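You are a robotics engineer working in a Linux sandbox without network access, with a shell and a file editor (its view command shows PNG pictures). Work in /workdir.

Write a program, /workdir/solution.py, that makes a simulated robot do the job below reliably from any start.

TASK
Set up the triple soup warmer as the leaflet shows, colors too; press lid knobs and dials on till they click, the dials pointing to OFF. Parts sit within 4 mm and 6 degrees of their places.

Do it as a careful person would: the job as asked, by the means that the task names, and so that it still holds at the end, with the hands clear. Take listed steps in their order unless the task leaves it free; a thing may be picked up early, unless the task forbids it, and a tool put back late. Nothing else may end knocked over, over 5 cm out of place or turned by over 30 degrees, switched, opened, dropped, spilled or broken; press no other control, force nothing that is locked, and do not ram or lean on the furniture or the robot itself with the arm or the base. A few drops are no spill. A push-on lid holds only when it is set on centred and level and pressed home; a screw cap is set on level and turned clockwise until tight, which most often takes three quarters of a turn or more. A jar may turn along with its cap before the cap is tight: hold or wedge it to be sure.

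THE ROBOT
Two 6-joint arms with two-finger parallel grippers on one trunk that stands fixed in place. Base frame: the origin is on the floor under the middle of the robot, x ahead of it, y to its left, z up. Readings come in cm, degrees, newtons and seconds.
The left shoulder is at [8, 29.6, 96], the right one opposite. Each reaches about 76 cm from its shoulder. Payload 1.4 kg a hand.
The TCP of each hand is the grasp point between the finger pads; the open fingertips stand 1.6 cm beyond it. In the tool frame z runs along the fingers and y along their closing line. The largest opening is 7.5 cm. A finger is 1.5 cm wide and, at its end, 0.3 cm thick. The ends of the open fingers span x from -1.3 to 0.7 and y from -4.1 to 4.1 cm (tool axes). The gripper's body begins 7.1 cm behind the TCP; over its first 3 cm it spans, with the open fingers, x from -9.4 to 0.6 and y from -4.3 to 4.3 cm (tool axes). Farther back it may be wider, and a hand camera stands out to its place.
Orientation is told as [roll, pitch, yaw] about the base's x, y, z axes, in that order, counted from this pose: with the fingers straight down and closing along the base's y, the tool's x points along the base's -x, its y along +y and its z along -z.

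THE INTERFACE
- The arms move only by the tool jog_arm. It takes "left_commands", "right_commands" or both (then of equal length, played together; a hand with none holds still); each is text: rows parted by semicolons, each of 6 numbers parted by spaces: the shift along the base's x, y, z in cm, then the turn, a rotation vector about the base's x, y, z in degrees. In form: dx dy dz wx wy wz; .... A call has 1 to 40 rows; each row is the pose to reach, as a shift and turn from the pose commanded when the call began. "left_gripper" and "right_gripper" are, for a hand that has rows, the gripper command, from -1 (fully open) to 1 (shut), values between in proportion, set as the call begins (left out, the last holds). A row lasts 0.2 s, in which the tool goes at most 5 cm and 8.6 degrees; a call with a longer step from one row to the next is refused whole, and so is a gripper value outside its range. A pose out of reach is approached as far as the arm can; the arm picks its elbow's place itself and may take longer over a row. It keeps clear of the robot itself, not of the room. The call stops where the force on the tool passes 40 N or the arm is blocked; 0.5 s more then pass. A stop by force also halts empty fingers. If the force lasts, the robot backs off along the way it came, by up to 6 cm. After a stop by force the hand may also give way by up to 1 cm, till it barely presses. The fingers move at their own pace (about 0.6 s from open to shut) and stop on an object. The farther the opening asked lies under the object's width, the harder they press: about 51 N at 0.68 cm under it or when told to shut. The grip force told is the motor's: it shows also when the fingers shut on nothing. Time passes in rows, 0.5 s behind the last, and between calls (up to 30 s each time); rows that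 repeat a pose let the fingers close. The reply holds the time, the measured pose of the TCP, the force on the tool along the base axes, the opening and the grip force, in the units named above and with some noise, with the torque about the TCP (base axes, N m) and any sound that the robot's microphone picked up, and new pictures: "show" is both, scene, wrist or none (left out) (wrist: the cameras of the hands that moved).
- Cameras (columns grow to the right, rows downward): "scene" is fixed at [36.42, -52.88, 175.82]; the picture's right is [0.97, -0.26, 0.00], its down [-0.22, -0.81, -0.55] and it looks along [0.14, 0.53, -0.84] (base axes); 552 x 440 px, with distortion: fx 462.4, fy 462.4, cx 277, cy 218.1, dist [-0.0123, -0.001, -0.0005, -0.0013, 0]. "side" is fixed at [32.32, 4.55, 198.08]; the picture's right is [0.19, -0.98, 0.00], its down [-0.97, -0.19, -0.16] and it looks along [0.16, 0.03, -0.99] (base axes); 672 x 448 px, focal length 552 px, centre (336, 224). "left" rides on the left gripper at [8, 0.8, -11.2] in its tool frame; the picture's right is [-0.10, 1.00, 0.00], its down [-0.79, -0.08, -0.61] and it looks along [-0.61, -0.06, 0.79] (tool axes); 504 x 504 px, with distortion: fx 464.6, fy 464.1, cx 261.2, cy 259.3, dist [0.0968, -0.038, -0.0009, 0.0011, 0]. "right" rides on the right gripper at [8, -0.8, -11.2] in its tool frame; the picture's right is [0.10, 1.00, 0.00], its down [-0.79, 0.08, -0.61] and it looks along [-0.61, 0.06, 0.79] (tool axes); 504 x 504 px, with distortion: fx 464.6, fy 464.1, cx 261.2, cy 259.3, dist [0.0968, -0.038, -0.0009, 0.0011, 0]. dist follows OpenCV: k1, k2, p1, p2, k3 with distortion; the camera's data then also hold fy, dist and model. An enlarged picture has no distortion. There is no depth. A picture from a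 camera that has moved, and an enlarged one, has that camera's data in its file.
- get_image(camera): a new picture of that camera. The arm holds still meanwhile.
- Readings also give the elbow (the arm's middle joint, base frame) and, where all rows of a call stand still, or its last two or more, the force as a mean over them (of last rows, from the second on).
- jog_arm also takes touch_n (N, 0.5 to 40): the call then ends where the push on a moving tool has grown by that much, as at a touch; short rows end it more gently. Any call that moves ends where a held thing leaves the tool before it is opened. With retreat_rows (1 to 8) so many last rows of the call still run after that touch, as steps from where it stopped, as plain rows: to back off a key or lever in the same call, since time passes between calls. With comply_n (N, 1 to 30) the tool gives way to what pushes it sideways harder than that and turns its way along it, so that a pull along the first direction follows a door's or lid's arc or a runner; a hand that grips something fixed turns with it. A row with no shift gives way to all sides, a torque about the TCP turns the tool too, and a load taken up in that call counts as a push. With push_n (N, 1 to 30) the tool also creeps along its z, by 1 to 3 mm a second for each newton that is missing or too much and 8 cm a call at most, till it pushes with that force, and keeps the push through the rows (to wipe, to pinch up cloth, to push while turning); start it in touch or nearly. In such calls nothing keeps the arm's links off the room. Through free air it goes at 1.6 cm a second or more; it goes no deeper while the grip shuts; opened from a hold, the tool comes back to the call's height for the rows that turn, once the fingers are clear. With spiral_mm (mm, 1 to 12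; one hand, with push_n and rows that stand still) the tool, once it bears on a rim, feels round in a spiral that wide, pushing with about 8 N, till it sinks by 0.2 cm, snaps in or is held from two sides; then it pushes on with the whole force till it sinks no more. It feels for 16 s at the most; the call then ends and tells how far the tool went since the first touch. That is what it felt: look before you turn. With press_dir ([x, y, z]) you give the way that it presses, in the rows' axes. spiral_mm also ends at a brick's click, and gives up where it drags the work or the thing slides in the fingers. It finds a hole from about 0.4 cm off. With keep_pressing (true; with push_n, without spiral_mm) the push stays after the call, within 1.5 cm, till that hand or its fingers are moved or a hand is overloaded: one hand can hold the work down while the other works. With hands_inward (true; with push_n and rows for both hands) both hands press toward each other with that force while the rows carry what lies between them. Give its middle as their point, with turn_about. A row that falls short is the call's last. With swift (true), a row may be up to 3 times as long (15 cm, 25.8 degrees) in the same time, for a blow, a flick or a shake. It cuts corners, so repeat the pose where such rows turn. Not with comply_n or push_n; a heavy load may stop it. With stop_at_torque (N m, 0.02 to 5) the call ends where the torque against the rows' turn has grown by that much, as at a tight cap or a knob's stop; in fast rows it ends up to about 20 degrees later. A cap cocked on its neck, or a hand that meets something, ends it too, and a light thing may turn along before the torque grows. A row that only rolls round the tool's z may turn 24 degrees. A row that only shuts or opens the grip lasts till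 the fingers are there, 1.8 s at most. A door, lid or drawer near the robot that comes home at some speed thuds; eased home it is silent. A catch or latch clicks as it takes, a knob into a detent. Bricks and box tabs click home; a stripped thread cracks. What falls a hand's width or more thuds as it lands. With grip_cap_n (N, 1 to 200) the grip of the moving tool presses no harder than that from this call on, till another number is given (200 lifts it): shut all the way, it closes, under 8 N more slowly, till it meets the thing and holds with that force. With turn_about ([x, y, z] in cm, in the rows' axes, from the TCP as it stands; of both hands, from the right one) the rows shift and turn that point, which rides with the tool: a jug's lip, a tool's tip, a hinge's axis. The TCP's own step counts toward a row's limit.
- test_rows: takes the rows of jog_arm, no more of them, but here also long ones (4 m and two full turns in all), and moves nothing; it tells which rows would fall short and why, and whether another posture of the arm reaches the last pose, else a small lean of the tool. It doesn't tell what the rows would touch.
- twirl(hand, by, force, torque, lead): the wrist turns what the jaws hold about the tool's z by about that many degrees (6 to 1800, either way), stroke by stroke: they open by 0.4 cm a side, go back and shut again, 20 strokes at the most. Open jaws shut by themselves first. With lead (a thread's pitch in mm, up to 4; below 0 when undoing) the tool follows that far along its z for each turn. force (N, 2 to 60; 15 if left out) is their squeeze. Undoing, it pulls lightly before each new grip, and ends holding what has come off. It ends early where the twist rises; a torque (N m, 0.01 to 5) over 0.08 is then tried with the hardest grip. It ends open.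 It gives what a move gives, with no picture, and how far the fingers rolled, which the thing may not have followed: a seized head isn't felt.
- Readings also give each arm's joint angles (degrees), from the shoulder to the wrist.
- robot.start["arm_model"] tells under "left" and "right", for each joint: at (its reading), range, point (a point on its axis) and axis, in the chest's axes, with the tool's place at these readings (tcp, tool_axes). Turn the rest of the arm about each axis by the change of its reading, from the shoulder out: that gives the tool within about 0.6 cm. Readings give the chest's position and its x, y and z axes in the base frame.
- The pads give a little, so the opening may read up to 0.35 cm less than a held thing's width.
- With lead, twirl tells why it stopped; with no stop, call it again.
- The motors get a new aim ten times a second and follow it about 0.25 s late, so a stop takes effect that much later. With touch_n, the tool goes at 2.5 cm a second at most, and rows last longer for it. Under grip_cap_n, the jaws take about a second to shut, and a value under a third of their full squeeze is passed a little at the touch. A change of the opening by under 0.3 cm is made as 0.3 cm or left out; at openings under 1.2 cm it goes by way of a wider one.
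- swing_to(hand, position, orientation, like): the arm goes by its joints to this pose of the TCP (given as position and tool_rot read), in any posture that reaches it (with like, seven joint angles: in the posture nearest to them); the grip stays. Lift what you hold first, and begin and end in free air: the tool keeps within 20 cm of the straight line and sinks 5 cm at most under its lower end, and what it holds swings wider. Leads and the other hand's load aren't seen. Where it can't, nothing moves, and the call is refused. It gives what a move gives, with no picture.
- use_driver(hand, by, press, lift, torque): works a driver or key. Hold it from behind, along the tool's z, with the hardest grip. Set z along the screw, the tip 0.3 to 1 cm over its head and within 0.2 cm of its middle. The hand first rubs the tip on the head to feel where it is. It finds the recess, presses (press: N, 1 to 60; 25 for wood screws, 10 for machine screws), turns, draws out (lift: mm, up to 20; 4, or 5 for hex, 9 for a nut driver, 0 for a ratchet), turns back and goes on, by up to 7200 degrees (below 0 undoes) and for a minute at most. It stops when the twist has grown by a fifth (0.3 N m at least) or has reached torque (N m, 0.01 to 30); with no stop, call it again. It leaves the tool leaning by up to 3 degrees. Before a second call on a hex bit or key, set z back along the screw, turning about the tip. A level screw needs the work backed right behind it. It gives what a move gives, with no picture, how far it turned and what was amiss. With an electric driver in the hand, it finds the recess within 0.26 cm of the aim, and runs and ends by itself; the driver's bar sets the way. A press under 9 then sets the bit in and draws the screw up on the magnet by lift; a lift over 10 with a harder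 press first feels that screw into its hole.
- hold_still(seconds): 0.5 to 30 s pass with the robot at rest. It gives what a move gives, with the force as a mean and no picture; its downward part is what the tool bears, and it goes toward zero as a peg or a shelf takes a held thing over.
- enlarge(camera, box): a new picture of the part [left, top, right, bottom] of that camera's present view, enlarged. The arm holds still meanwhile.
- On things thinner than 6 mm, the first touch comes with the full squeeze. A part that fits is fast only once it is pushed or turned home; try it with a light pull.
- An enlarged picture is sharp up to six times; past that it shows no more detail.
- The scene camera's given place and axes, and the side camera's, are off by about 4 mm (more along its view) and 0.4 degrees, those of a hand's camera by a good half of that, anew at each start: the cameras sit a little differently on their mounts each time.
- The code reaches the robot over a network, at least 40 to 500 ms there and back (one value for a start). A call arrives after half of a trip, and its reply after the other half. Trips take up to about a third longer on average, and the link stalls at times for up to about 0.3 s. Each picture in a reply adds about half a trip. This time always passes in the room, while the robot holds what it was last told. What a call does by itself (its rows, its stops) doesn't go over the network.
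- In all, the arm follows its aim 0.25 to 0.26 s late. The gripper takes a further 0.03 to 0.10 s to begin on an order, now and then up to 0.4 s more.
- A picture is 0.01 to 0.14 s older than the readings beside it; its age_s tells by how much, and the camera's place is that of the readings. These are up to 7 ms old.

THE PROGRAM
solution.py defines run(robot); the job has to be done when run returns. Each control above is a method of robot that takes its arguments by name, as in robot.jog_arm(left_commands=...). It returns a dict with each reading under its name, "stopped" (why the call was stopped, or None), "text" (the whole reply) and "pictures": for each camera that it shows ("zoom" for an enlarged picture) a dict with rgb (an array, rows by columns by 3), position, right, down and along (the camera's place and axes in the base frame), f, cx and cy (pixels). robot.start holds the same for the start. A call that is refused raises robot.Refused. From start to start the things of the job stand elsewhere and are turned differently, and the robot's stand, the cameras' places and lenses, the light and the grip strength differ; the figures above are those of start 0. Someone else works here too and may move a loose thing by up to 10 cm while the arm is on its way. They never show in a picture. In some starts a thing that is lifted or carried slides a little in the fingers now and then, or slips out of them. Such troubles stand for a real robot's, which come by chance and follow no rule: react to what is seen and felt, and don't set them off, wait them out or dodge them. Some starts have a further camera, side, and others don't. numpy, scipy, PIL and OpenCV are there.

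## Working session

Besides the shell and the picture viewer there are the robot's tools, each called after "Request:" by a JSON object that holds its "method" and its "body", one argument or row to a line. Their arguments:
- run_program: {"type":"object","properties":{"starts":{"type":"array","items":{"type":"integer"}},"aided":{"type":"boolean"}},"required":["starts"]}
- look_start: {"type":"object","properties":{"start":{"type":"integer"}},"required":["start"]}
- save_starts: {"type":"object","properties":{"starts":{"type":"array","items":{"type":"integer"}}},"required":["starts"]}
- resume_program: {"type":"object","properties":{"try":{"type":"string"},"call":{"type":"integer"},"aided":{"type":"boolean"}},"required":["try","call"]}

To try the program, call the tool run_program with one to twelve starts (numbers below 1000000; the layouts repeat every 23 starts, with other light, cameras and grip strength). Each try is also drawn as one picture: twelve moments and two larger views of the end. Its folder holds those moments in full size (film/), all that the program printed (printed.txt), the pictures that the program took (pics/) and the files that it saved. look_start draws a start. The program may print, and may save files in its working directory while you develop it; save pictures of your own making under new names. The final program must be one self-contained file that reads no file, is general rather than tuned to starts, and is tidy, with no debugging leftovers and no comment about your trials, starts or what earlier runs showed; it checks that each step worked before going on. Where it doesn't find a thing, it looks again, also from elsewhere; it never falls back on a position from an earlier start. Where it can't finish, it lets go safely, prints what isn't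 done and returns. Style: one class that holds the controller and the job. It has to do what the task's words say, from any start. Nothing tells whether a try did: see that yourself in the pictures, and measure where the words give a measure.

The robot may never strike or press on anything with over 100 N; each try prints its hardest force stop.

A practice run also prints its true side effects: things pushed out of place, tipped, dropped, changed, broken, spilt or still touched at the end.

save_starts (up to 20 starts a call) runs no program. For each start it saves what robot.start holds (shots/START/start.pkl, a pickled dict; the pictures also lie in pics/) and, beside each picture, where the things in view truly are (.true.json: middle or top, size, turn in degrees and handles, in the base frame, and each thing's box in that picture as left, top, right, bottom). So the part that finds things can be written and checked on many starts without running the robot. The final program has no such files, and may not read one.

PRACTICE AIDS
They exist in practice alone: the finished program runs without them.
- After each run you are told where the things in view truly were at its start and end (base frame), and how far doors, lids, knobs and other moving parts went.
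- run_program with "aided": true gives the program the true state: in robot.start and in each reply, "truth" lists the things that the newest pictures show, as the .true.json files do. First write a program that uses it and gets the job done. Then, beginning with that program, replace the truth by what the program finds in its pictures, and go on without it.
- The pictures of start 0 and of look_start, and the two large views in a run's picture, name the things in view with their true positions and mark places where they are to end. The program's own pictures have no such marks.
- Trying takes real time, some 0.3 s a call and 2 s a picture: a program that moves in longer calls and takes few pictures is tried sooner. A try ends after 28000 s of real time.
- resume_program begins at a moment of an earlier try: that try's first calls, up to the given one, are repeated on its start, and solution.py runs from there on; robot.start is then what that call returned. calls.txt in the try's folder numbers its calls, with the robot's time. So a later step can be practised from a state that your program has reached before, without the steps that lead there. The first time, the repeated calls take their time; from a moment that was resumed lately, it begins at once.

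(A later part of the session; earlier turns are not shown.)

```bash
        """The joint readings at which the hand truly has these poses."""
        back = at(8, 30 * arm.side, 96) @ inverse(arm.base.pose)
        return joints_for(arm.side, back @ poses @ inverse(arm.bend.pose @ arm.hand.pose)) - arm.flange.learnt

    def hand_at(self, arm, q):
        flange = at(-8, -30 * arm.side, -96) @ forward(arm.side, q + arm.flange.learnt)
        return arm.base.pose @ flange @ arm.bend.pose @ arm.hand.pose

    def send(self, arm, aims, **options):
        """Plays commanded joint angles as rows, and returns what the robot said."""
        said = ""
        for first in range(0, len(aims), 40):
            origin, batch = forward(arm.side, arm.aim), aims[first:first + 40]
            rows = ";".join(" ".join(f"{v:.4f}" for v in between(origin, forward(arm.side, aim))) for aim in batch)
            reply = self.robot.jog_arm(**{arm.name + "_commands": rows}, **options)
            self.take_reading(arm, reply)
            arm.aim, said = batch[-1], said + reply["text"]
            if reply["stopped"]:
                arm.aim = arm.q + lead_for(arm.side, arm.q, -arm.force)
                raise RuntimeError(reply["stopped"])
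        return said

    def ease_aim(self, arm, aim, seconds=0.4, stay=0):
        """Takes the joints' aims to these, with no regard to where the arm is."""
        far = between(forward(arm.side, arm.aim), forward(arm.side, aim))
        count = int(max(seconds / 0.2, np.linalg.norm(far[:3]) / 3, np.linalg.norm(far[3:]) / 5)) + 1
        return self.send(arm, list(np.linspace(arm.aim, aim, count + 1)[1:]) + [aim] * stay)

    def glide(self, arm, legs, speed=1.0, free=True, **options):
        """Follows legs of joint angles, easing each in and out and leading the joints through their friction."""
        if np.abs(arm.aim - arm.q - arm.sag).max() > 2.5:
            self.ease_aim(arm, arm.q + arm.sag)
        aims, q, lead, way = [], arm.q, arm.aim - arm.q, np.zeros(6)
        for leg in legs:
            leg = np.vstack([q, leg])
            poses = [forward(arm.side, point) for point in leg]
            moves = np.array([between(a, b) for a, b in zip(poses, poses[1:])])
            rows = np.max([np.linalg.norm(moves[:, :3], axis=1) / 3.3, np.linalg.norm(moves[:, 3:], axis=1) / 5.5,
                           np.abs(np.diff(leg, axis=0)).max(1) / 9], axis=0)
            length = np.r_[0, np.cumsum(rows + 1e-6)]
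            share = np.linspace(0, 1, int(1.5 * length[-1] / speed) + 3)
            track = np.array([np.interp(share ** 2 * (3 - 2 * share) * length[-1], length, joint) for joint in leg.T]).T
            for i, point in enumerate(track):
                ahead = track[min(i + 2, len(track) - 1)] - track[max(i - 1, 0)]
                way = np.where(np.abs(ahead) > 0.02, np.sign(ahead), way)
                wanted = np.where(way == 0, lead, arm.sag + way * FRICTION)
                lead = lead + np.clip((wanted - lead) * (0.7 if i == 0 else 1), -1.3, 1.3)
                aims.append(point + lead)
            q = leg[-1]
        said = self.send(arm, aims, **options)
        if free:
            if np.linalg.norm(between(arm.read, forward(arm.side, q)) / ([2] * 3 + [5] * 3)) > 1:
                arm.aim = arm.q + lead_for(arm.side, arm.q, -arm.force)
                raise RuntimeError(f"the {arm.name} hand fell short of its goal")
            arm.sag = np.clip(arm.sag + 0.4 * np.abs(way) * (q - arm.q), -2.5, 2.5)
        return said

    def set_grip(self, arm, gap):
        self.send(arm, [arm.aim], **{arm.name + "_gripper": float(np.clip(1 - gap / 3.75, -1, 1))})

    def within_reach(self, arm, pose, pivot):
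        """The pose, tipped about the pivot by a few degrees where the joints need that."""
        for angle in (0, 1, 2, 3, 4, 5, 6, 8):
            tipped = screw(np.r_[0, 0, 0, -angle * pose[:3, 1]], pivot) @ pose
            if joint_room(self.joints(arm, tipped)) > 0:
                return tipped
        raise RuntimeError(f"the {arm.name} hand can't reach that far")

    def move_straight(self, arm, pose, speed=0.6, free=True):
        poses = straight_line(self.world(arm.hand), pose)
        q = self.joints(arm, poses)
        q += np.sign(q[-1] - arm.q) * BACKLASH * (np.abs(q[-1] - arm.q) > 0.2)
        return self.glide(arm, [np.clip(q, *(JOINT_RANGE + [[-1], [1]]))], speed, free)

    def steer(self, arm, pose, point, tolerance, tries=4):
        """Small corrections until a point that rides with the hand is where this pose puts it; returns the miss."""
        weights = np.array([1, 1, 0.4, 0.035, 0.035, 0.03])
        for left in range(tries, -1, -1):
            hand = self.world(arm.hand)
            error = between(hand @ at(*point), pose @ at(*point))
            if not left or np.linalg.norm(weights * error) < tolerance:
                return np.linalg.norm(error[:2])
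            moves = weights[:, None] * (lever(hand[:3, :3] @ point) @ joint_twists(arm.side, arm.q))
            damping = np.diag(np.array([0.1, 0.12, 0.06, 0.01, 0.01, 0.005]) ** 2)
            step = np.linalg.solve(moves.T @ moves + damping, moves.T @ (weights * error))
            step = np.where(np.abs(step) < 0.06, 0, step + np.sign(step) * BACKLASH + arm.slack)
            self.glide(arm, [np.clip(arm.q + step, *(JOINT_RANGE + [[-1], [1]]))])

    def push(self, arm, pose, force, seconds=0.4, stay=1):
        """Leans toward a pose with this further force."""
        q = self.joints(arm, pose)
        return self.ease_aim(arm, q + arm.sag + lead_for(arm.side, q, force), seconds, stay)

    # ------------------------------------------------------------ planning ways

    def obstacles(self, arm, without=None):
        """Solids to keep clear of: the things, the table, the leaflet, the room's right side and the other arm."""
        solids = [s for thing in self.present() if thing is not without and thing is not arm.load
                  for s in placed(thing.shape.bulk, self.world(thing))]
        if "warmer" in self.boards:
            solids += placed([LEAFLET_SPACE], self.world(self.boards["warmer"]))
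        return solids + ROOM + [s for other in self.arms if other is not arm for s in self.arm_solids(other)]

    def finger_cloud(self, gap):
        return np.vstack([finger.cloud + (0, side * gap / 2, 0) for finger, side in zip(FINGERS, (1, -1))])

    def raised(self, arm, q, height):
        """Joint angles that take the hand up to a height: straight while they can, then by the shoulder."""
        path, pose = [q], self.hand_at(arm, q)
        while pose[2, 3] < height - 0.3:
            above = self.joints(arm, at(z=1) @ pose)
            if joint_room(above) < min(4, joint_room(q)):
                above = q - [0, 1.2, 0, 0, 0, 0]
            q, pose = above, self.hand_at(arm, above)
            path.append(q)
        return np.array(path)

    def travel(self, arm, pose, gap=None):
        """Goes up, across and down to a pose, by the lowest way that keeps clear."""
        goal, solids = self.joints(arm, pose), self.obstacles(arm)
        cloud = np.vstack([arm.cloud, self.finger_cloud(max(arm.gap, gap or 0))]
                          + ([carry(arm.load.pose, arm.load.shape.cloud)] if arm.load else []))
        lowest, ways = min(pose[2, 3], self.world(arm.hand)[2, 3]), []
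        ends = gaps(solids, np.array([self.hand_at(arm, arm.q), pose]), cloud).min(0)
        for height in lowest + np.arange(0, 26, 2.5):
            up, down = self.raised(arm, arm.q, height), self.raised(arm, goal, height)[::-1]
            count = int(np.abs(down[0] - up[-1]).max() / 1.5) + 2
            across = np.linspace(up[-1], down[0], count)
            poses = np.array([self.hand_at(arm, q) for q in np.vstack([up, across, down])])
            near = [np.linalg.norm(poses[:, :2, 3] - poses[i, :2, 3], axis=1) for i in (0, -1)]
            needed = np.min([np.full(len(poses), 2.2)] + [end - 0.3 + 0.6 * far for end, far in zip(ends, near)], axis=0)
            spare = (gaps(solids, poses, cloud).min(0) - needed).min()
            ways.append((spare, [leg[1:] for leg in (up, across, down) if len(leg) > 1]))
            if spare > 0:
                break
        spare, legs = max(ways, key=lambda way: way[0])
        if spare < -1.2:
            raise RuntimeError(f"there is no clear way for the {arm.name} hand")
        options = {} if gap is None else {arm.name + "_gripper": float(1 - gap / 3.75)}
        self.glide(arm, legs, 0.8 if arm.load else 1.0, **options)

    def rise(self, arm, height):
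        self.glide(arm, [self.raised(arm, arm.q, self.world(arm.hand)[2, 3] + height)[1:]], 0.5)

    def park(self, arm):
        pose = rigid(pointing(*PARKS[arm.name][1]), PARKS[arm.name][0])
        if np.linalg.norm(self.world(arm.hand)[:3, 3] - pose[:3, 3]) > 4:
            self.travel(arm, pose)
E
cat >> src/b_kit.py <<'E'

# Space to keep out of, and where the hands wait and look from, as position, then azimuth and tilt.
ROOM = [solid(block(45, 70, 50, TABLE, 81.5, 18)), solid(block(60, 10, 50, 150, 50, -62))]
LEAFLET_SPACE = solid(np.array([(x, y, z) for x, z in ((13, 0), (25, 35), (45, 35), (45, 0)) for y in (-30, 30)]))
PARKS = dict(left=((25, 44, 99), (15, 12)), right=((25, -36, 99), (0, 12)))
OUTLOOKS = [("left", (44, 18, 98), (-10, 5)), ("right", (44, -16, 95), (15, 5)), ("left", (46, 50, 99), (25, 10)),
            ("left", (40, 28, 100), (0, 5)), ("left", (40, 6, 100), (-25, 5)), ("right", (42, -4, 98), (45, 15))]
E
cat > src/f_job.py <<'E'

    # ------------------------------------------------------------ finding things

    def add_thing(self, name, kind, parent, pose):
        thing = self.add_frame(name, parent, pose, np.zeros(6), kind=kind, shape=SHAPES[kind], lost=True,
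                               sightings=0, tints=[], pointer_seen=False, seat=None)
        self.things.append(thing)
        return thing

    def find_board(self, view, group, beside):
        """Searches a picture for a board with its parts: the warmer anywhere, the others around it."""
        board = group[0]
        if beside is None:
            self.reset(board, None, at(60, 12, TABLE), [8, 22, 0.01, 0.02, 0.02, 8])
        else:
            self.reset(board, None, levelled(self.world(self.boards["warmer"])) @ at(*beside),
                       [3, 4, 0.01, 0.02, 0.02, 4] if board.kind == "rack" else [5, 7, 0.01, 0.02, 0.02, 9])
        for part in group[1:]:
            self.reset(part, board, part.home[1], [0.3, 0.3, 0.02, 0.3, 0.3, 90 if part.kind == "dial" else 2])
        for slack, needed in (([0.5] * 3 + [1] * 3, 0.2), (GROUP_SLACK, 0.42)):
            view.blockers = self.blockers(view.camera) + [s for t in group for s in placed(t.shape.solids, self.world(t))]
            fit = self.fit(view, group, slack, needed=needed)
            if not (fit and fit.good and fit.count > 150):
                return
            self.accept(fit)
        self.boards[board.name] = board
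        for thing in group:
            thing.lost = False
        view.blockers = self.blockers(view.camera)
        for thing in group:
            self.note(view, thing, self.accept(self.fit(view, [thing])))

    def outlooks(self):
        """Pictures of the table: from the fixed cameras, then from the hands in several places."""
        for camera in self.fixed:
            yield self.take_view(camera)
        for name, position, angles in OUTLOOKS:
            arm = self.use_arm(name)
            self.travel(arm, rigid(pointing(*angles), position), 7.5)
            yield self.take_view(arm.camera)

    def use_arm(self, name):
        for arm in self.arms:
            if arm.name != name:
                self.park(arm)
        return next(arm for arm in self.arms if arm.name == name)

    def survey(self):
        """Finds the boards and their parts, and shows each hand the table so that its errors become known."""
        groups = []
        for name, (kind, beside, parts) in BOARDS.items():
            group = [self.add_thing(name, kind, None, np.eye(4))]
            for part_kind, x, y in parts:
                group.append(self.add_thing(part_kind, part_kind, group[0], at(x, y, TRAY)))
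                group[-1].home = group[0], group[-1].pose
            groups.append((group, beside))
        for arm in self.arms:
            self.park(arm)
        for view in self.outlooks():
            self.study(view)
            for group, beside in groups:
                close = group[0].kind != "rack" or view.camera.parent is not None
                if group[0].lost and close and (beside is None or "warmer" in self.boards):
                    self.find_board(view, group, beside)
            if len(self.boards) == len(BOARDS) and all(self.doubt(arm.bend, None)[3:].max() < 1 for arm in self.arms):
                break
        missing = [name for name in BOARDS if name not in self.boards]
        if missing:
            raise RuntimeError("I didn't find the " + " and the ".join(missing))
        for arm in self.arms:
            self.park(arm)
        for board in self.boards.values():
            for camera in self.fixed:
                self.study(self.take_view(camera, self.world(board)[:3, 3] + 3 * UP, 19))

    def search(self, part):
        """Finds a part that isn't where it was, in the fixed cameras and then from the hands."""
        raise RuntimeError(f"I can't find the {part.name}")

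    # ------------------------------------------------------------ choosing grasps

    def grasp_costs(self, arm, part, pose, grasps, lift):
        """The cost of each grasp with the part at this pose, from joint limits and clearance."""
        rule, hands = HANDLING[part.kind], (pose @ grasps).reshape(-1, 4, 4)
        q = self.joints(arm, hands)
        room = np.minimum(joint_room(q), joint_room(self.joints(arm, at(z=lift) @ hands)))
        costs, usable = np.full(len(hands), np.inf), (room > 3) & (np.abs(q[:, 5]) < 85)
        if usable.any():
            solids = self.obstacles(arm, part)
            fingers = gaps(solids, hands[usable], self.finger_cloud(rule.opening), 1.2)
            body = gaps(solids, hands[usable], arm.cloud, 2.2)
            cost = (np.maximum(0, 16 - room[usable]) ** 2 / 80 + (q[usable, 5] / 55) ** 2 + ((q[usable, 4] - 90) / 35) ** 2
                    + 2 * ((1.2 - fingers) ** 2).sum(0) + 1.5 * ((2.2 - body) ** 2).sum(0))
            costs[usable] = np.where((fingers.min(0) > 0.1) & (body.min(0) > 0.35), cost, np.inf)
        return costs.reshape(grasps.shape[:-2])

    def plan(self, part, source, target, arms, any_turn=False):
        """The cheapest way for one hand to take a part from one place to another; places are (parent, pose, depth)."""
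        rule, best = HANDLING[part.kind], Record(cost=np.inf)
        grasps, tilts = grasps_for(rule)
        start, end = (levelled(self.world(parent) @ pose) for parent, pose, _ in (source, target))
        turns = (0, 180) if rule.symmetry == 180 else (0,)
        for arm in arms:
            taking = self.grasp_costs(arm, part, start, grasps, source[2] + 1) + ((tilts - 20) / 30) ** 2
            for drop, spin in [(d, s) for d in (rule.drops if target[2] else (0.05,)) for s in turns]:
                if taking.min() + drop >= best.cost:
                    break
                putting = self.grasp_costs(arm, part, end @ at(z=drop, yaw=spin), grasps, target[2] + 1.5 - drop) + 1.5 * drop
                free = any_turn or not rule.symmetry
                total = taking + (putting.min(2, keepdims=True) if free else putting)
                index = np.unravel_index(total.argmin(), total.shape)
                if total[index] < best.cost:
                    extra = 360 / total.shape[2] * (putting[index[:2]].argmin() - index[2]) if free else spin
                    best = Record(cost=total[index], arm=arm, grasp=grasps[index], drop=drop, source=source,
                                  target=(target[0], target[1] @ at(yaw=extra), target[2]))
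        return best

    def place_of(self, part):
        rule = HANDLING[part.kind]
        held_in = rule.flat or part.parent.kind not in ("tray", "rack") if part.parent else False
        return part.parent, part.pose, rule.entry * held_in

    def free_spots(self, part, near):
        """Places where a part can be set down for a while, well apart and the nearest to a point first."""
        rule = HANDLING[part.kind]
        if rule.flat:
            return [(*part.home, rule.entry)]
        spots, inset = [], min(2.1, np.abs(part.shape.cloud[:, 0]).max() + 0.3) if part.kind != "crock" else 4
        for tray in (board for board in self.boards.values() if board.kind == "tray"):
            poses = np.array([at(x, y, TRAY) for x in np.linspace(inset - 14, 14 - inset, 13)
                              for y in np.linspace(inset - 13.5, 13.5 - inset, 13)])
            solids = [s for t in self.present() if t is not part and t is not tray for s in placed(t.shape.bulk, self.world(t))]
            clear = gaps(solids, self.world(tray) @ poses, part.shape.cloud, 2.5).min(0)
            spots += [(np.linalg.norm(carry(self.world(tray), pose[:3, 3])[:2] - near[:2]) - 4 * room, tray, pose)
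                      for pose, room in zip(poses, clear) if room > 0.7]
        chosen = []
        for _, tray, pose in sorted(spots, key=lambda spot: spot[0]):
            if all(other is not tray or np.linalg.norm(pose[:2, 3] - taken[:2, 3]) > 3.5 for other, taken, _ in chosen):
                chosen.append((tray, pose, 0))
        return chosen

    def next_move(self, part, seat):
        """Straight to the seat if a hand can do that well, else by way of a spot on a tray."""
        source, target = self.place_of(part), (seat.parent, seat.pose, HANDLING[part.kind].entry)
        best = self.plan(part, source, target, self.arms)
        best.final, total = True, best.cost
        if total > 9:
            for spot in self.free_spots(part, np.array([30, 10]))[:4]:
                for spin in (-40, 0, 40) if part.kind == "dial" else (0,):
                    turned = heading(self.relative(seat.parent, spot[0])) + spin
                    stop = (spot[0], spot[1] @ at(yaw=turned * (part.kind == "dial")), spot[2])
                    onward = self.plan(part, stop, target, self.arms).cost + 3
                    first = self.plan(part, source, stop, self.arms) if onward < total else Record(cost=np.inf)
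                    if first.cost + onward < total:
                        best, total = first, first.cost + onward
                        best.final = False
        if not np.isfinite(total):
            raise RuntimeError(f"no hand can take the {part.name} to its place")
        return best

    # ------------------------------------------------------------ picking and placing

    def pick(self, part, move):
        """Looks at the part from just above, grips and lifts it. Returns False if it has to be planned anew."""
        arm, rule, expected = self.use_arm(move.arm.name), HANDLING[part.kind], self.world(part)

        def hand(height):
            pose = at(z=height) @ levelled(self.world(part)) @ move.grasp
            return self.within_reach(arm, pose, pose[:3, 3])

        over = part.shape.cloud[:, 2].max() - rule.tips
        self.travel(arm, hand(min(over, 2.5) + 1.2), rule.opening)
        if not any(self.look(arm, [part])) and not any(self.look(None, [part], 2)):
            part.lost = True
            return False
        shift = between(expected, self.world(part))
        if np.linalg.norm(shift[:3]) > 1.5 or abs(shift[5]) > 12:
            return False
        self.steer(arm, hand(min(over, 2.5) + 1.2), PAD, 0.35, 2)
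        self.move_straight(arm, hand(0.25))
        self.look(arm, [part])
        if self.steer(arm, hand(0), PAD, 0.11) > 0.4:
            raise RuntimeError(f"the fingers didn't come round the {part.name}")
        self.set_grip(arm, 0)
        if not -0.55 < arm.gap - rule.width < 0.35:
            self.loosen(part, self.jump_of(part))
            raise RuntimeError(f"the grip on the {part.name} failed")
        self.take_up(arm, part, move.grasp)
        self.rise(arm, move.source[2] + 2)
        self.check_load(arm, 1)
        return True

    def take_up(self, arm, part, grasp):
        """From now on the part rides in the hand, centred between the pads."""
        self.loosen(part, [0.08, 0.08, 0.03, 0.7, 0.7, 1.5])
        self.hang(part, arm.hand)
        arm.load, part.seat = part, None
        across, middle = part.pose[1, :3], carry(grasp, PAD)
        self.loosen(part, 0.15 ** 2 * np.outer(*[np.r_[across, 0, 0, 0]] * 2))
        row = across @ lever(middle)[:3] @ self.drift_from(part, arm.hand)
        self.observe(row[None], [-carry(part.pose, middle)[1]], [0.08])

    def check_load(self, arm, fixed, also=()):
        """Measures the part in the hand, and against the things named."""
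        part = arm.load
        self.loosen(part, self.jump_of(part) * 0.06 ** 2)
        if arm.gap < HANDLING[part.kind].width - 0.7:
            raise RuntimeError(f"the {part.name} has left the fingers")
        return any(self.look(arm, [*also, part], fixed))

    def place(self, part, move):
        """Carries the held part over its place, lines it up, and sets it in or presses it home."""
        arm, rule, (parent, pose, depth) = move.arm, HANDLING[part.kind], move.target

        def hand(height):
            goal = at(z=height) @ levelled(self.world(parent) @ pose)
            return self.within_reach(arm, goal @ inverse(part.pose), goal[:3, 3])

        self.travel(arm, hand(depth + 2.2))
        self.check_load(arm, 1, [parent])
        for attempt in range(4):
            if depth:
                self.line_up(arm, hand, depth + 0.5, parent)
            if self.insert(arm, hand, move.drop, depth, rule.press and move.final):
                break
            self.move_straight(arm, hand(depth + 1.2))
            self.check_load(arm, 2, [parent])
        else:
            raise RuntimeError(f"the {part.name} doesn't go in")
        self.let_go(arm, parent, pose)

    def line_up(self, arm, hand, height, parent):
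        self.move_straight(arm, hand(height))
        for _ in range(3):
            self.check_load(arm, 2, [parent])
            foot = arm.load.pose[:3, 3]
            miss = np.linalg.norm(carry(hand(height), foot) - self.world(arm.load)[:3, 3])
            self.steer(arm, hand(height), foot, 0.085, 5)
            if miss < 0.4:
                return

    def height_left(self, arm, pose):
        foot = arm.load.pose[:3, 3]
        return self.world(arm.load)[2, 3] - carry(pose, foot)[2]

    def insert(self, arm, hand, drop, depth, press):
        """Lowers the part into its seat, jiggling it under a light push if it catches on the rim."""
        pose = hand(0 if press else drop)
        self.move_straight(arm, pose, 0.3, free=False)
        for side in ((0, 0), (2.5, 0), (0, 2), (-2.5, 0), (0, -2), (0, 0)):
            if self.height_left(arm, pose) < min(0.3 + 0.1 * depth, 0.6) + 0.3 * press:
                break
            self.push(arm, pose, np.r_[side, -3.0])
        else:
            return False
        if press:
            for force in (12, 22, 32):
                if "click" in self.push(arm, pose, -force * UP, 0.6, 2).lower():
                    break
            self.push(arm, pose, -1 * UP)
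        return True

    def let_go(self, arm, parent, pose):
        part, rule = arm.load, HANDLING[arm.load.kind]
        self.set_grip(arm, rule.opening)
        now = self.relative(part, parent)
        arm.load = None
        self.reset(part, parent, at(*pose[:3, 3], heading(now)), [0.25, 0.25, 0.25, 2, 2, 4])
        self.rise(arm, min(part.shape.cloud[:, 2].max() - rule.tips, 2.5) + 1.5)

    def is_seated(self, part, seat, arm):
        """Looks whether the part sits in its seat, well within the tolerance."""
        if not any(self.look(arm, [seat.parent, part], 2)):
            part.lost = True
            return False
        rule, error = HANDLING[part.kind], inverse(seat.pose) @ self.relative(part, seat.parent)
        turned = abs(wrap(heading(error), rule.symmetry)) if rule.symmetry else 0
        if np.linalg.norm(error[:2, 3]) > 0.35 or abs(error[2, 3]) > 0.3 or lean(error) > 5 or turned > 5:
            return False
        self.rest_on(part, seat.pose)
        return True

    # ------------------------------------------------------------ the job

    def recover(self):
        """After a mishap: sets down what a hand still holds, and gets the hands clear."""
        for arm in self.arms:
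            if arm.load:
                raise SystemError("holding")

    def fit_part(self, part, seat):
        for _ in range(8):
            try:
                if part.lost:
                    self.search(part)
                move = self.next_move(part, seat)
                if not self.pick(part, move):
                    continue
                self.place(part, move)
                if not move.final:
                    part.lost = not any(self.look(move.arm, [part]))
                    self.rest_on(part, move.target[1])
                elif self.is_seated(part, seat, move.arm):
                    part.seat, seat.part = seat, part
                    return
            except RuntimeError as mishap:
                print(f"{part.name}: {mishap}")
                self.recover()

    def name_colours(self, parts):
        """Of three parts the reddest is red, the greenest green and the other cream."""
        for part in parts:
            if not part.tints:
                self.look(None, [part], 2)
        if not all(part.tints for part in parts):
            raise RuntimeError(f"I couldn't see the colour of each {parts[0].kind}")
        for colour, part in zip(("green", "cream", "red"), sorted(parts, key=lambda p: np.median(p.tints))):
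            part.colour, part.name = colour, f"{colour} {part.kind}"

    def next_pair(self, parts, seats):
        """Shares the seats out among the parts, and returns the pair that is easiest now."""
        costs = np.full((len(parts), len(seats)), 1e4)
        for i, part in enumerate(parts):
            for j, seat in enumerate(seats):
                if part.kind not in COLOURED or part.colour == seat.colour:
                    target = (seat.parent, seat.pose, HANDLING[part.kind].entry)
                    costs[i, j] = min(self.plan(part, self.place_of(part), target, self.arms).cost, 30 + i)
        i, j = min(zip(*linear_sum_assignment(costs)), key=lambda pair: costs[pair])
        return parts[i], seats[j]

    def do_step(self, kind):
        """One step of the leaflet."""
        parts = [thing for thing in self.things if thing.kind == kind]
        if not any(seat.kind == kind for seat in self.seats):
            if kind in COLOURED:
                self.name_colours(parts)
            below = [seat.part for seat in self.seats if seat.kind == STACKED_ON.get(kind)] or [self.boards["warmer"]] * 3
            self.seats += [Record(kind=kind, parent=parent, pose=at(*spot), colour=colour, part=None, tried=False)
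                           for parent, spot, colour in zip(below, LEAFLET[kind], COLOURS)]
        while True:
            seats = [s for s in self.seats if s.kind == kind and s.parent and not s.tried]
            if not seats:
                return
            part, seat = self.next_pair([p for p in parts if p.seat is None], seats)
            self.fit_part(part, seat)
            seat.tried = True

    def run(self):
        self.survey()
        for kind in LEAFLET:
            self.do_step(kind)
        for arm in self.arms:
            self.park(arm)


def run(robot):
    SoupWarmerJob(robot).run()
E
cat > dev/devrun.py <<'E'
"""Dev wrapper: logs, overlays, checkpoints."""
import sys,os,pickle,time,json,traceback,glob
sys.path.insert(0,'/workdir/dev')
import job
from dbg import *
class Rob:
    def __init__(s,r,n=0): s.r=r;s.start=r.start;s.n=n;s.Refused=r.Refused;s.t=r.start.get('t',0);s.real=0
    def __getattr__(s,k):
        def f(**kw):
            t0=time.time();s.n+=1;rep=getattr(s.r,k)(**kw);s.real+=time.time()-t0;s.t=rep.get('t',s.t);s.last=rep
            for l in rep['text'].split('\n'):
                if not l.startswith(('left','right','t:','chest')) and k=='jog_arm' and l.strip(): print('    TEXT',s.n,l[:200])
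            return rep
        return f
def ps(T): return '[%.2f %.2f %.2f | %.1f %.1f %.1f]'%(*T[:3,3],*turn_vector(T[:3,:3]))
class Dev(SoupWarmerJob):
    stop=None;keep=False
    def __init__(s,robot): os.makedirs('o',exist_ok=True);s.moves=[];s.cur=None;super().__init__(Rob(robot))
    def log(s,*a): print('%d t%.0f'%(s.robot.n,s.robot.t),*a,flush=True)
    def take_view(s,camera,around=None,size=11):
        s.flush();v=super().take_view(camera,around,size);v.pic=s.robot.last['pictures'][camera.name if around is None else 'zoom'];v.rgb=v.pic['rgb'];v.n=s.robot.n;v.notes=[];s.cur=v;return v
    def flush(s):
        v=s.cur;s.cur=None
        if v is None: return
        v.blockers=s.blockers(v.camera);a=[a for a in s.arms if a.camera is v.camera]
        cv2.imwrite('o/%03d.jpg'%v.n,overlay(s,v,s.present()+(a[0].fingers if a else []),1.5),[1,88])
        if 'warmer' in s.boards:
            W=s.boards['warmer'];arm=a[0] if a else next((x for x in s.arms if x.load),s.arms[0])
            pickle.dump(dict(n=v.n,cam=v.camera.name,pic={k:x for k,x in v.pic.items() if k!='rgb'},eye=s.relative(v.camera,W),hand=s.relative(arm.hand,W),gap=arm.gap,q=1,held=arm.load and arm.load.kind,
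                things=[(t.name,t.kind,s.relative(t,W)) for t in s.present()]),open('o/%03d.pkl'%v.n,'wb'))
    def note(s,view,thing,fit):
        if fit: view.notes.append('%s%.0f'%(thing.kind[:2],fit.quality*100)+('' if fit.good else '!'))
        return super().note(view,thing,fit)
    def study(s,view,focus=()):
        r=super().study(view,focus);x=''
        if focus:
            f=focus[-1];o=focus[0] if len(focus)>1 else f.parent
            x='| %s %s sd%s'%(f.name,ps(s.relative(f,o)),s.doubt(f,o)[:3].round(2))+(' inhand '+ps(f.pose) if any(a.load is f for a in s.arms) else '')
        s.log('  see',view.camera.name,' '.join(view.notes),x);return r
    def send(s,arm,aims,**o):
        s.flush();q0,a0=arm.q,arm.aim
        try: return super().send(arm,aims,**o)
        finally: s.moves.append(dict(n=s.robot.n,side=arm.side,q0=q0,a0=a0,aims=np.array(aims),q=arm.q,sag=arm.sag,load=arm.load and arm.load.kind,F=arm.force,who=sys._getframe(2).f_code.co_name))
    def steer(s,arm,pose,point,tol,tries=4):
        n=s.robot.n;e=lambda:between(s.world(arm.hand)@at(*point),pose@at(*point));e0=e();r=super().steer(arm,pose,point,tol,tries);s.log('  steer',s.robot.n-n,e0,'->',e());return r
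    def push(s,arm,pose,force,*a,**k):
        r=super().push(arm,pose,force,*a,**k);s.log('  push',force,'F',arm.force,'off',between(pose,s.world(arm.hand)));return r
    def insert(s,arm,hand,drop,depth,press):
        r=super().insert(arm,hand,drop,depth,press);s.log('  insert',r,'off',between(hand(0)@arm.load.pose,s.world(arm.load)),'F',arm.force);return r
    def set_grip(s,arm,gap): super().set_grip(arm,gap);s.log('  grip',gap,'->',arm.gap)
    def pick(s,part,m):
        G=levelled(s.world(part))@m.grasp;P=levelled(s.world(m.target[0])@m.target[1])@m.grasp
        az=lambda T:np.degrees(np.arctan2(-T[0,1],T[1,1]))
        s.log('PICK',part.name,ps(s.world(part)),m.arm.name,'cost %.1f tilt %.0f az %.0f->%.0f drop %.1f'%(m.cost,np.degrees(np.arccos(-G[2,2])),az(G),az(P),m.drop),'to',P[:3,3],'final' if m.final else 'RELAY')
        return super().pick(part,m)
    def is_seated(s,part,seat,arm):
        r=super().is_seated(part,seat,arm);s.log('SEATED' if r else 'NOT SEATED',part.name,ps(inverse(seat.pose)@s.relative(part,seat.parent)));return r
    def find_board(s,view,group,beside):
        super().find_board(view,group,beside);s.log('board',group[0].name,not group[0].lost,ps(group[0].pose),' '.join(view.notes));view.notes=[]
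    def next_pair(s,parts,seats):
        s.flush();r=s.robot;s.robot=None;pickle.dump((r.n,s.__dict__),open('ck_%d.pkl'%r.n,'wb'));s.robot=r
        s.log('CHECKPOINT',parts[0].kind,'real %.0f cpu %.0f'%(r.real,time.process_time()))
        if Dev.stop==parts[0].kind: raise SystemError('stop')
        return super().next_pair(parts,seats)
def main(robot,resume=None,stop=None):
    Dev.stop=stop
    if resume:
        n,d=pickle.load(open(glob.glob('/workdir/runs/'+resume)[0],'rb'));J=Dev.__new__(Dev);J.__dict__.update(d);J.robot=Rob(robot,n);os.makedirs('o',exist_ok=True);J.survey=lambda:None
        J.survey=None;del J.survey;Dev.survey=lambda s:None
        for t in J.things: t.shape=SHAPES[t.kind]
        for s in J.seats: s.pose=at(*LEAFLET[s.kind][COLOURS.index(s.colour)])
    else: J=Dev(robot);Dev.survey=SoupWarmerJob.survey
    try: J.run()
    except Exception: traceback.print_exc(file=sys.stdout)
    J.flush();pickle.dump(J.moves,open('moves.pkl','wb'))
    J.log('END real %.0f cpu %.0f'%(J.robot.real,time.process_time()),'joint offsets',[a.flange.learnt for a in J.arms])
    if 'warmer' in J.boards: print('warmer',ps(J.boards['warmer'].pose))
E
cat > dev/mk.sh <<'E'
#!/bin/bash
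# usage: mk.sh "resume='009*/ck_20.pkl',stop='marker'"
cd /workdir && python3 dev/build.py && cat > solution.py <<F
import sys
sys.path.insert(0,'/workdir/dev')
import devrun
def run(robot): devrun.main(robot,$1)
F
python3 -c "import sys;sys.path.insert(0,'dev');import devrun"
E
chmod +x dev/mk.sh; time dev/mk.sh "stop='marker'"
```

```text
real	0m1.104s
user	0m0.990s
sys	0m0.184s
```

```bash
cd /workdir; wc -l src/*.py dev/*.py; cat solution.py | head -50
```

```text
   231 src/a_geometry.py
   153 src/b_kit.py
   228 src/c_helpers.py
   293 src/d_estimate.py
   152 src/e_motion.py
   357 src/f_job.py
    34 dev/arm2.py
     5 dev/build.py
    22 dev/cam.py
    31 dev/ctl.py
    14 dev/dbg.py
    77 dev/devrun.py
    16 dev/err1.py
   166 dev/fit.py
    34 dev/geo_base.py
    64 dev/geo_parts.py
  1414 dev/job.py
    37 dev/kin.py
    20 dev/mont.py
    21 dev/ortho.py
    16 dev/plot.py
    19 dev/reach.py
    44 dev/shapefit.py
    19 dev/sheet.py
    17 dev/t_boards.py
    12 dev/t_collect.py
    19 dev/t_crop.py
    27 dev/t_err.py
    44 dev/t_fingers.py
    41 dev/t_replay.py
    19 dev/t_shapes.py
  3646 total
import sys
sys.path.insert(0,'/workdir/dev')
import devrun
def run(robot): devrun.main(robot,stop='marker')
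```

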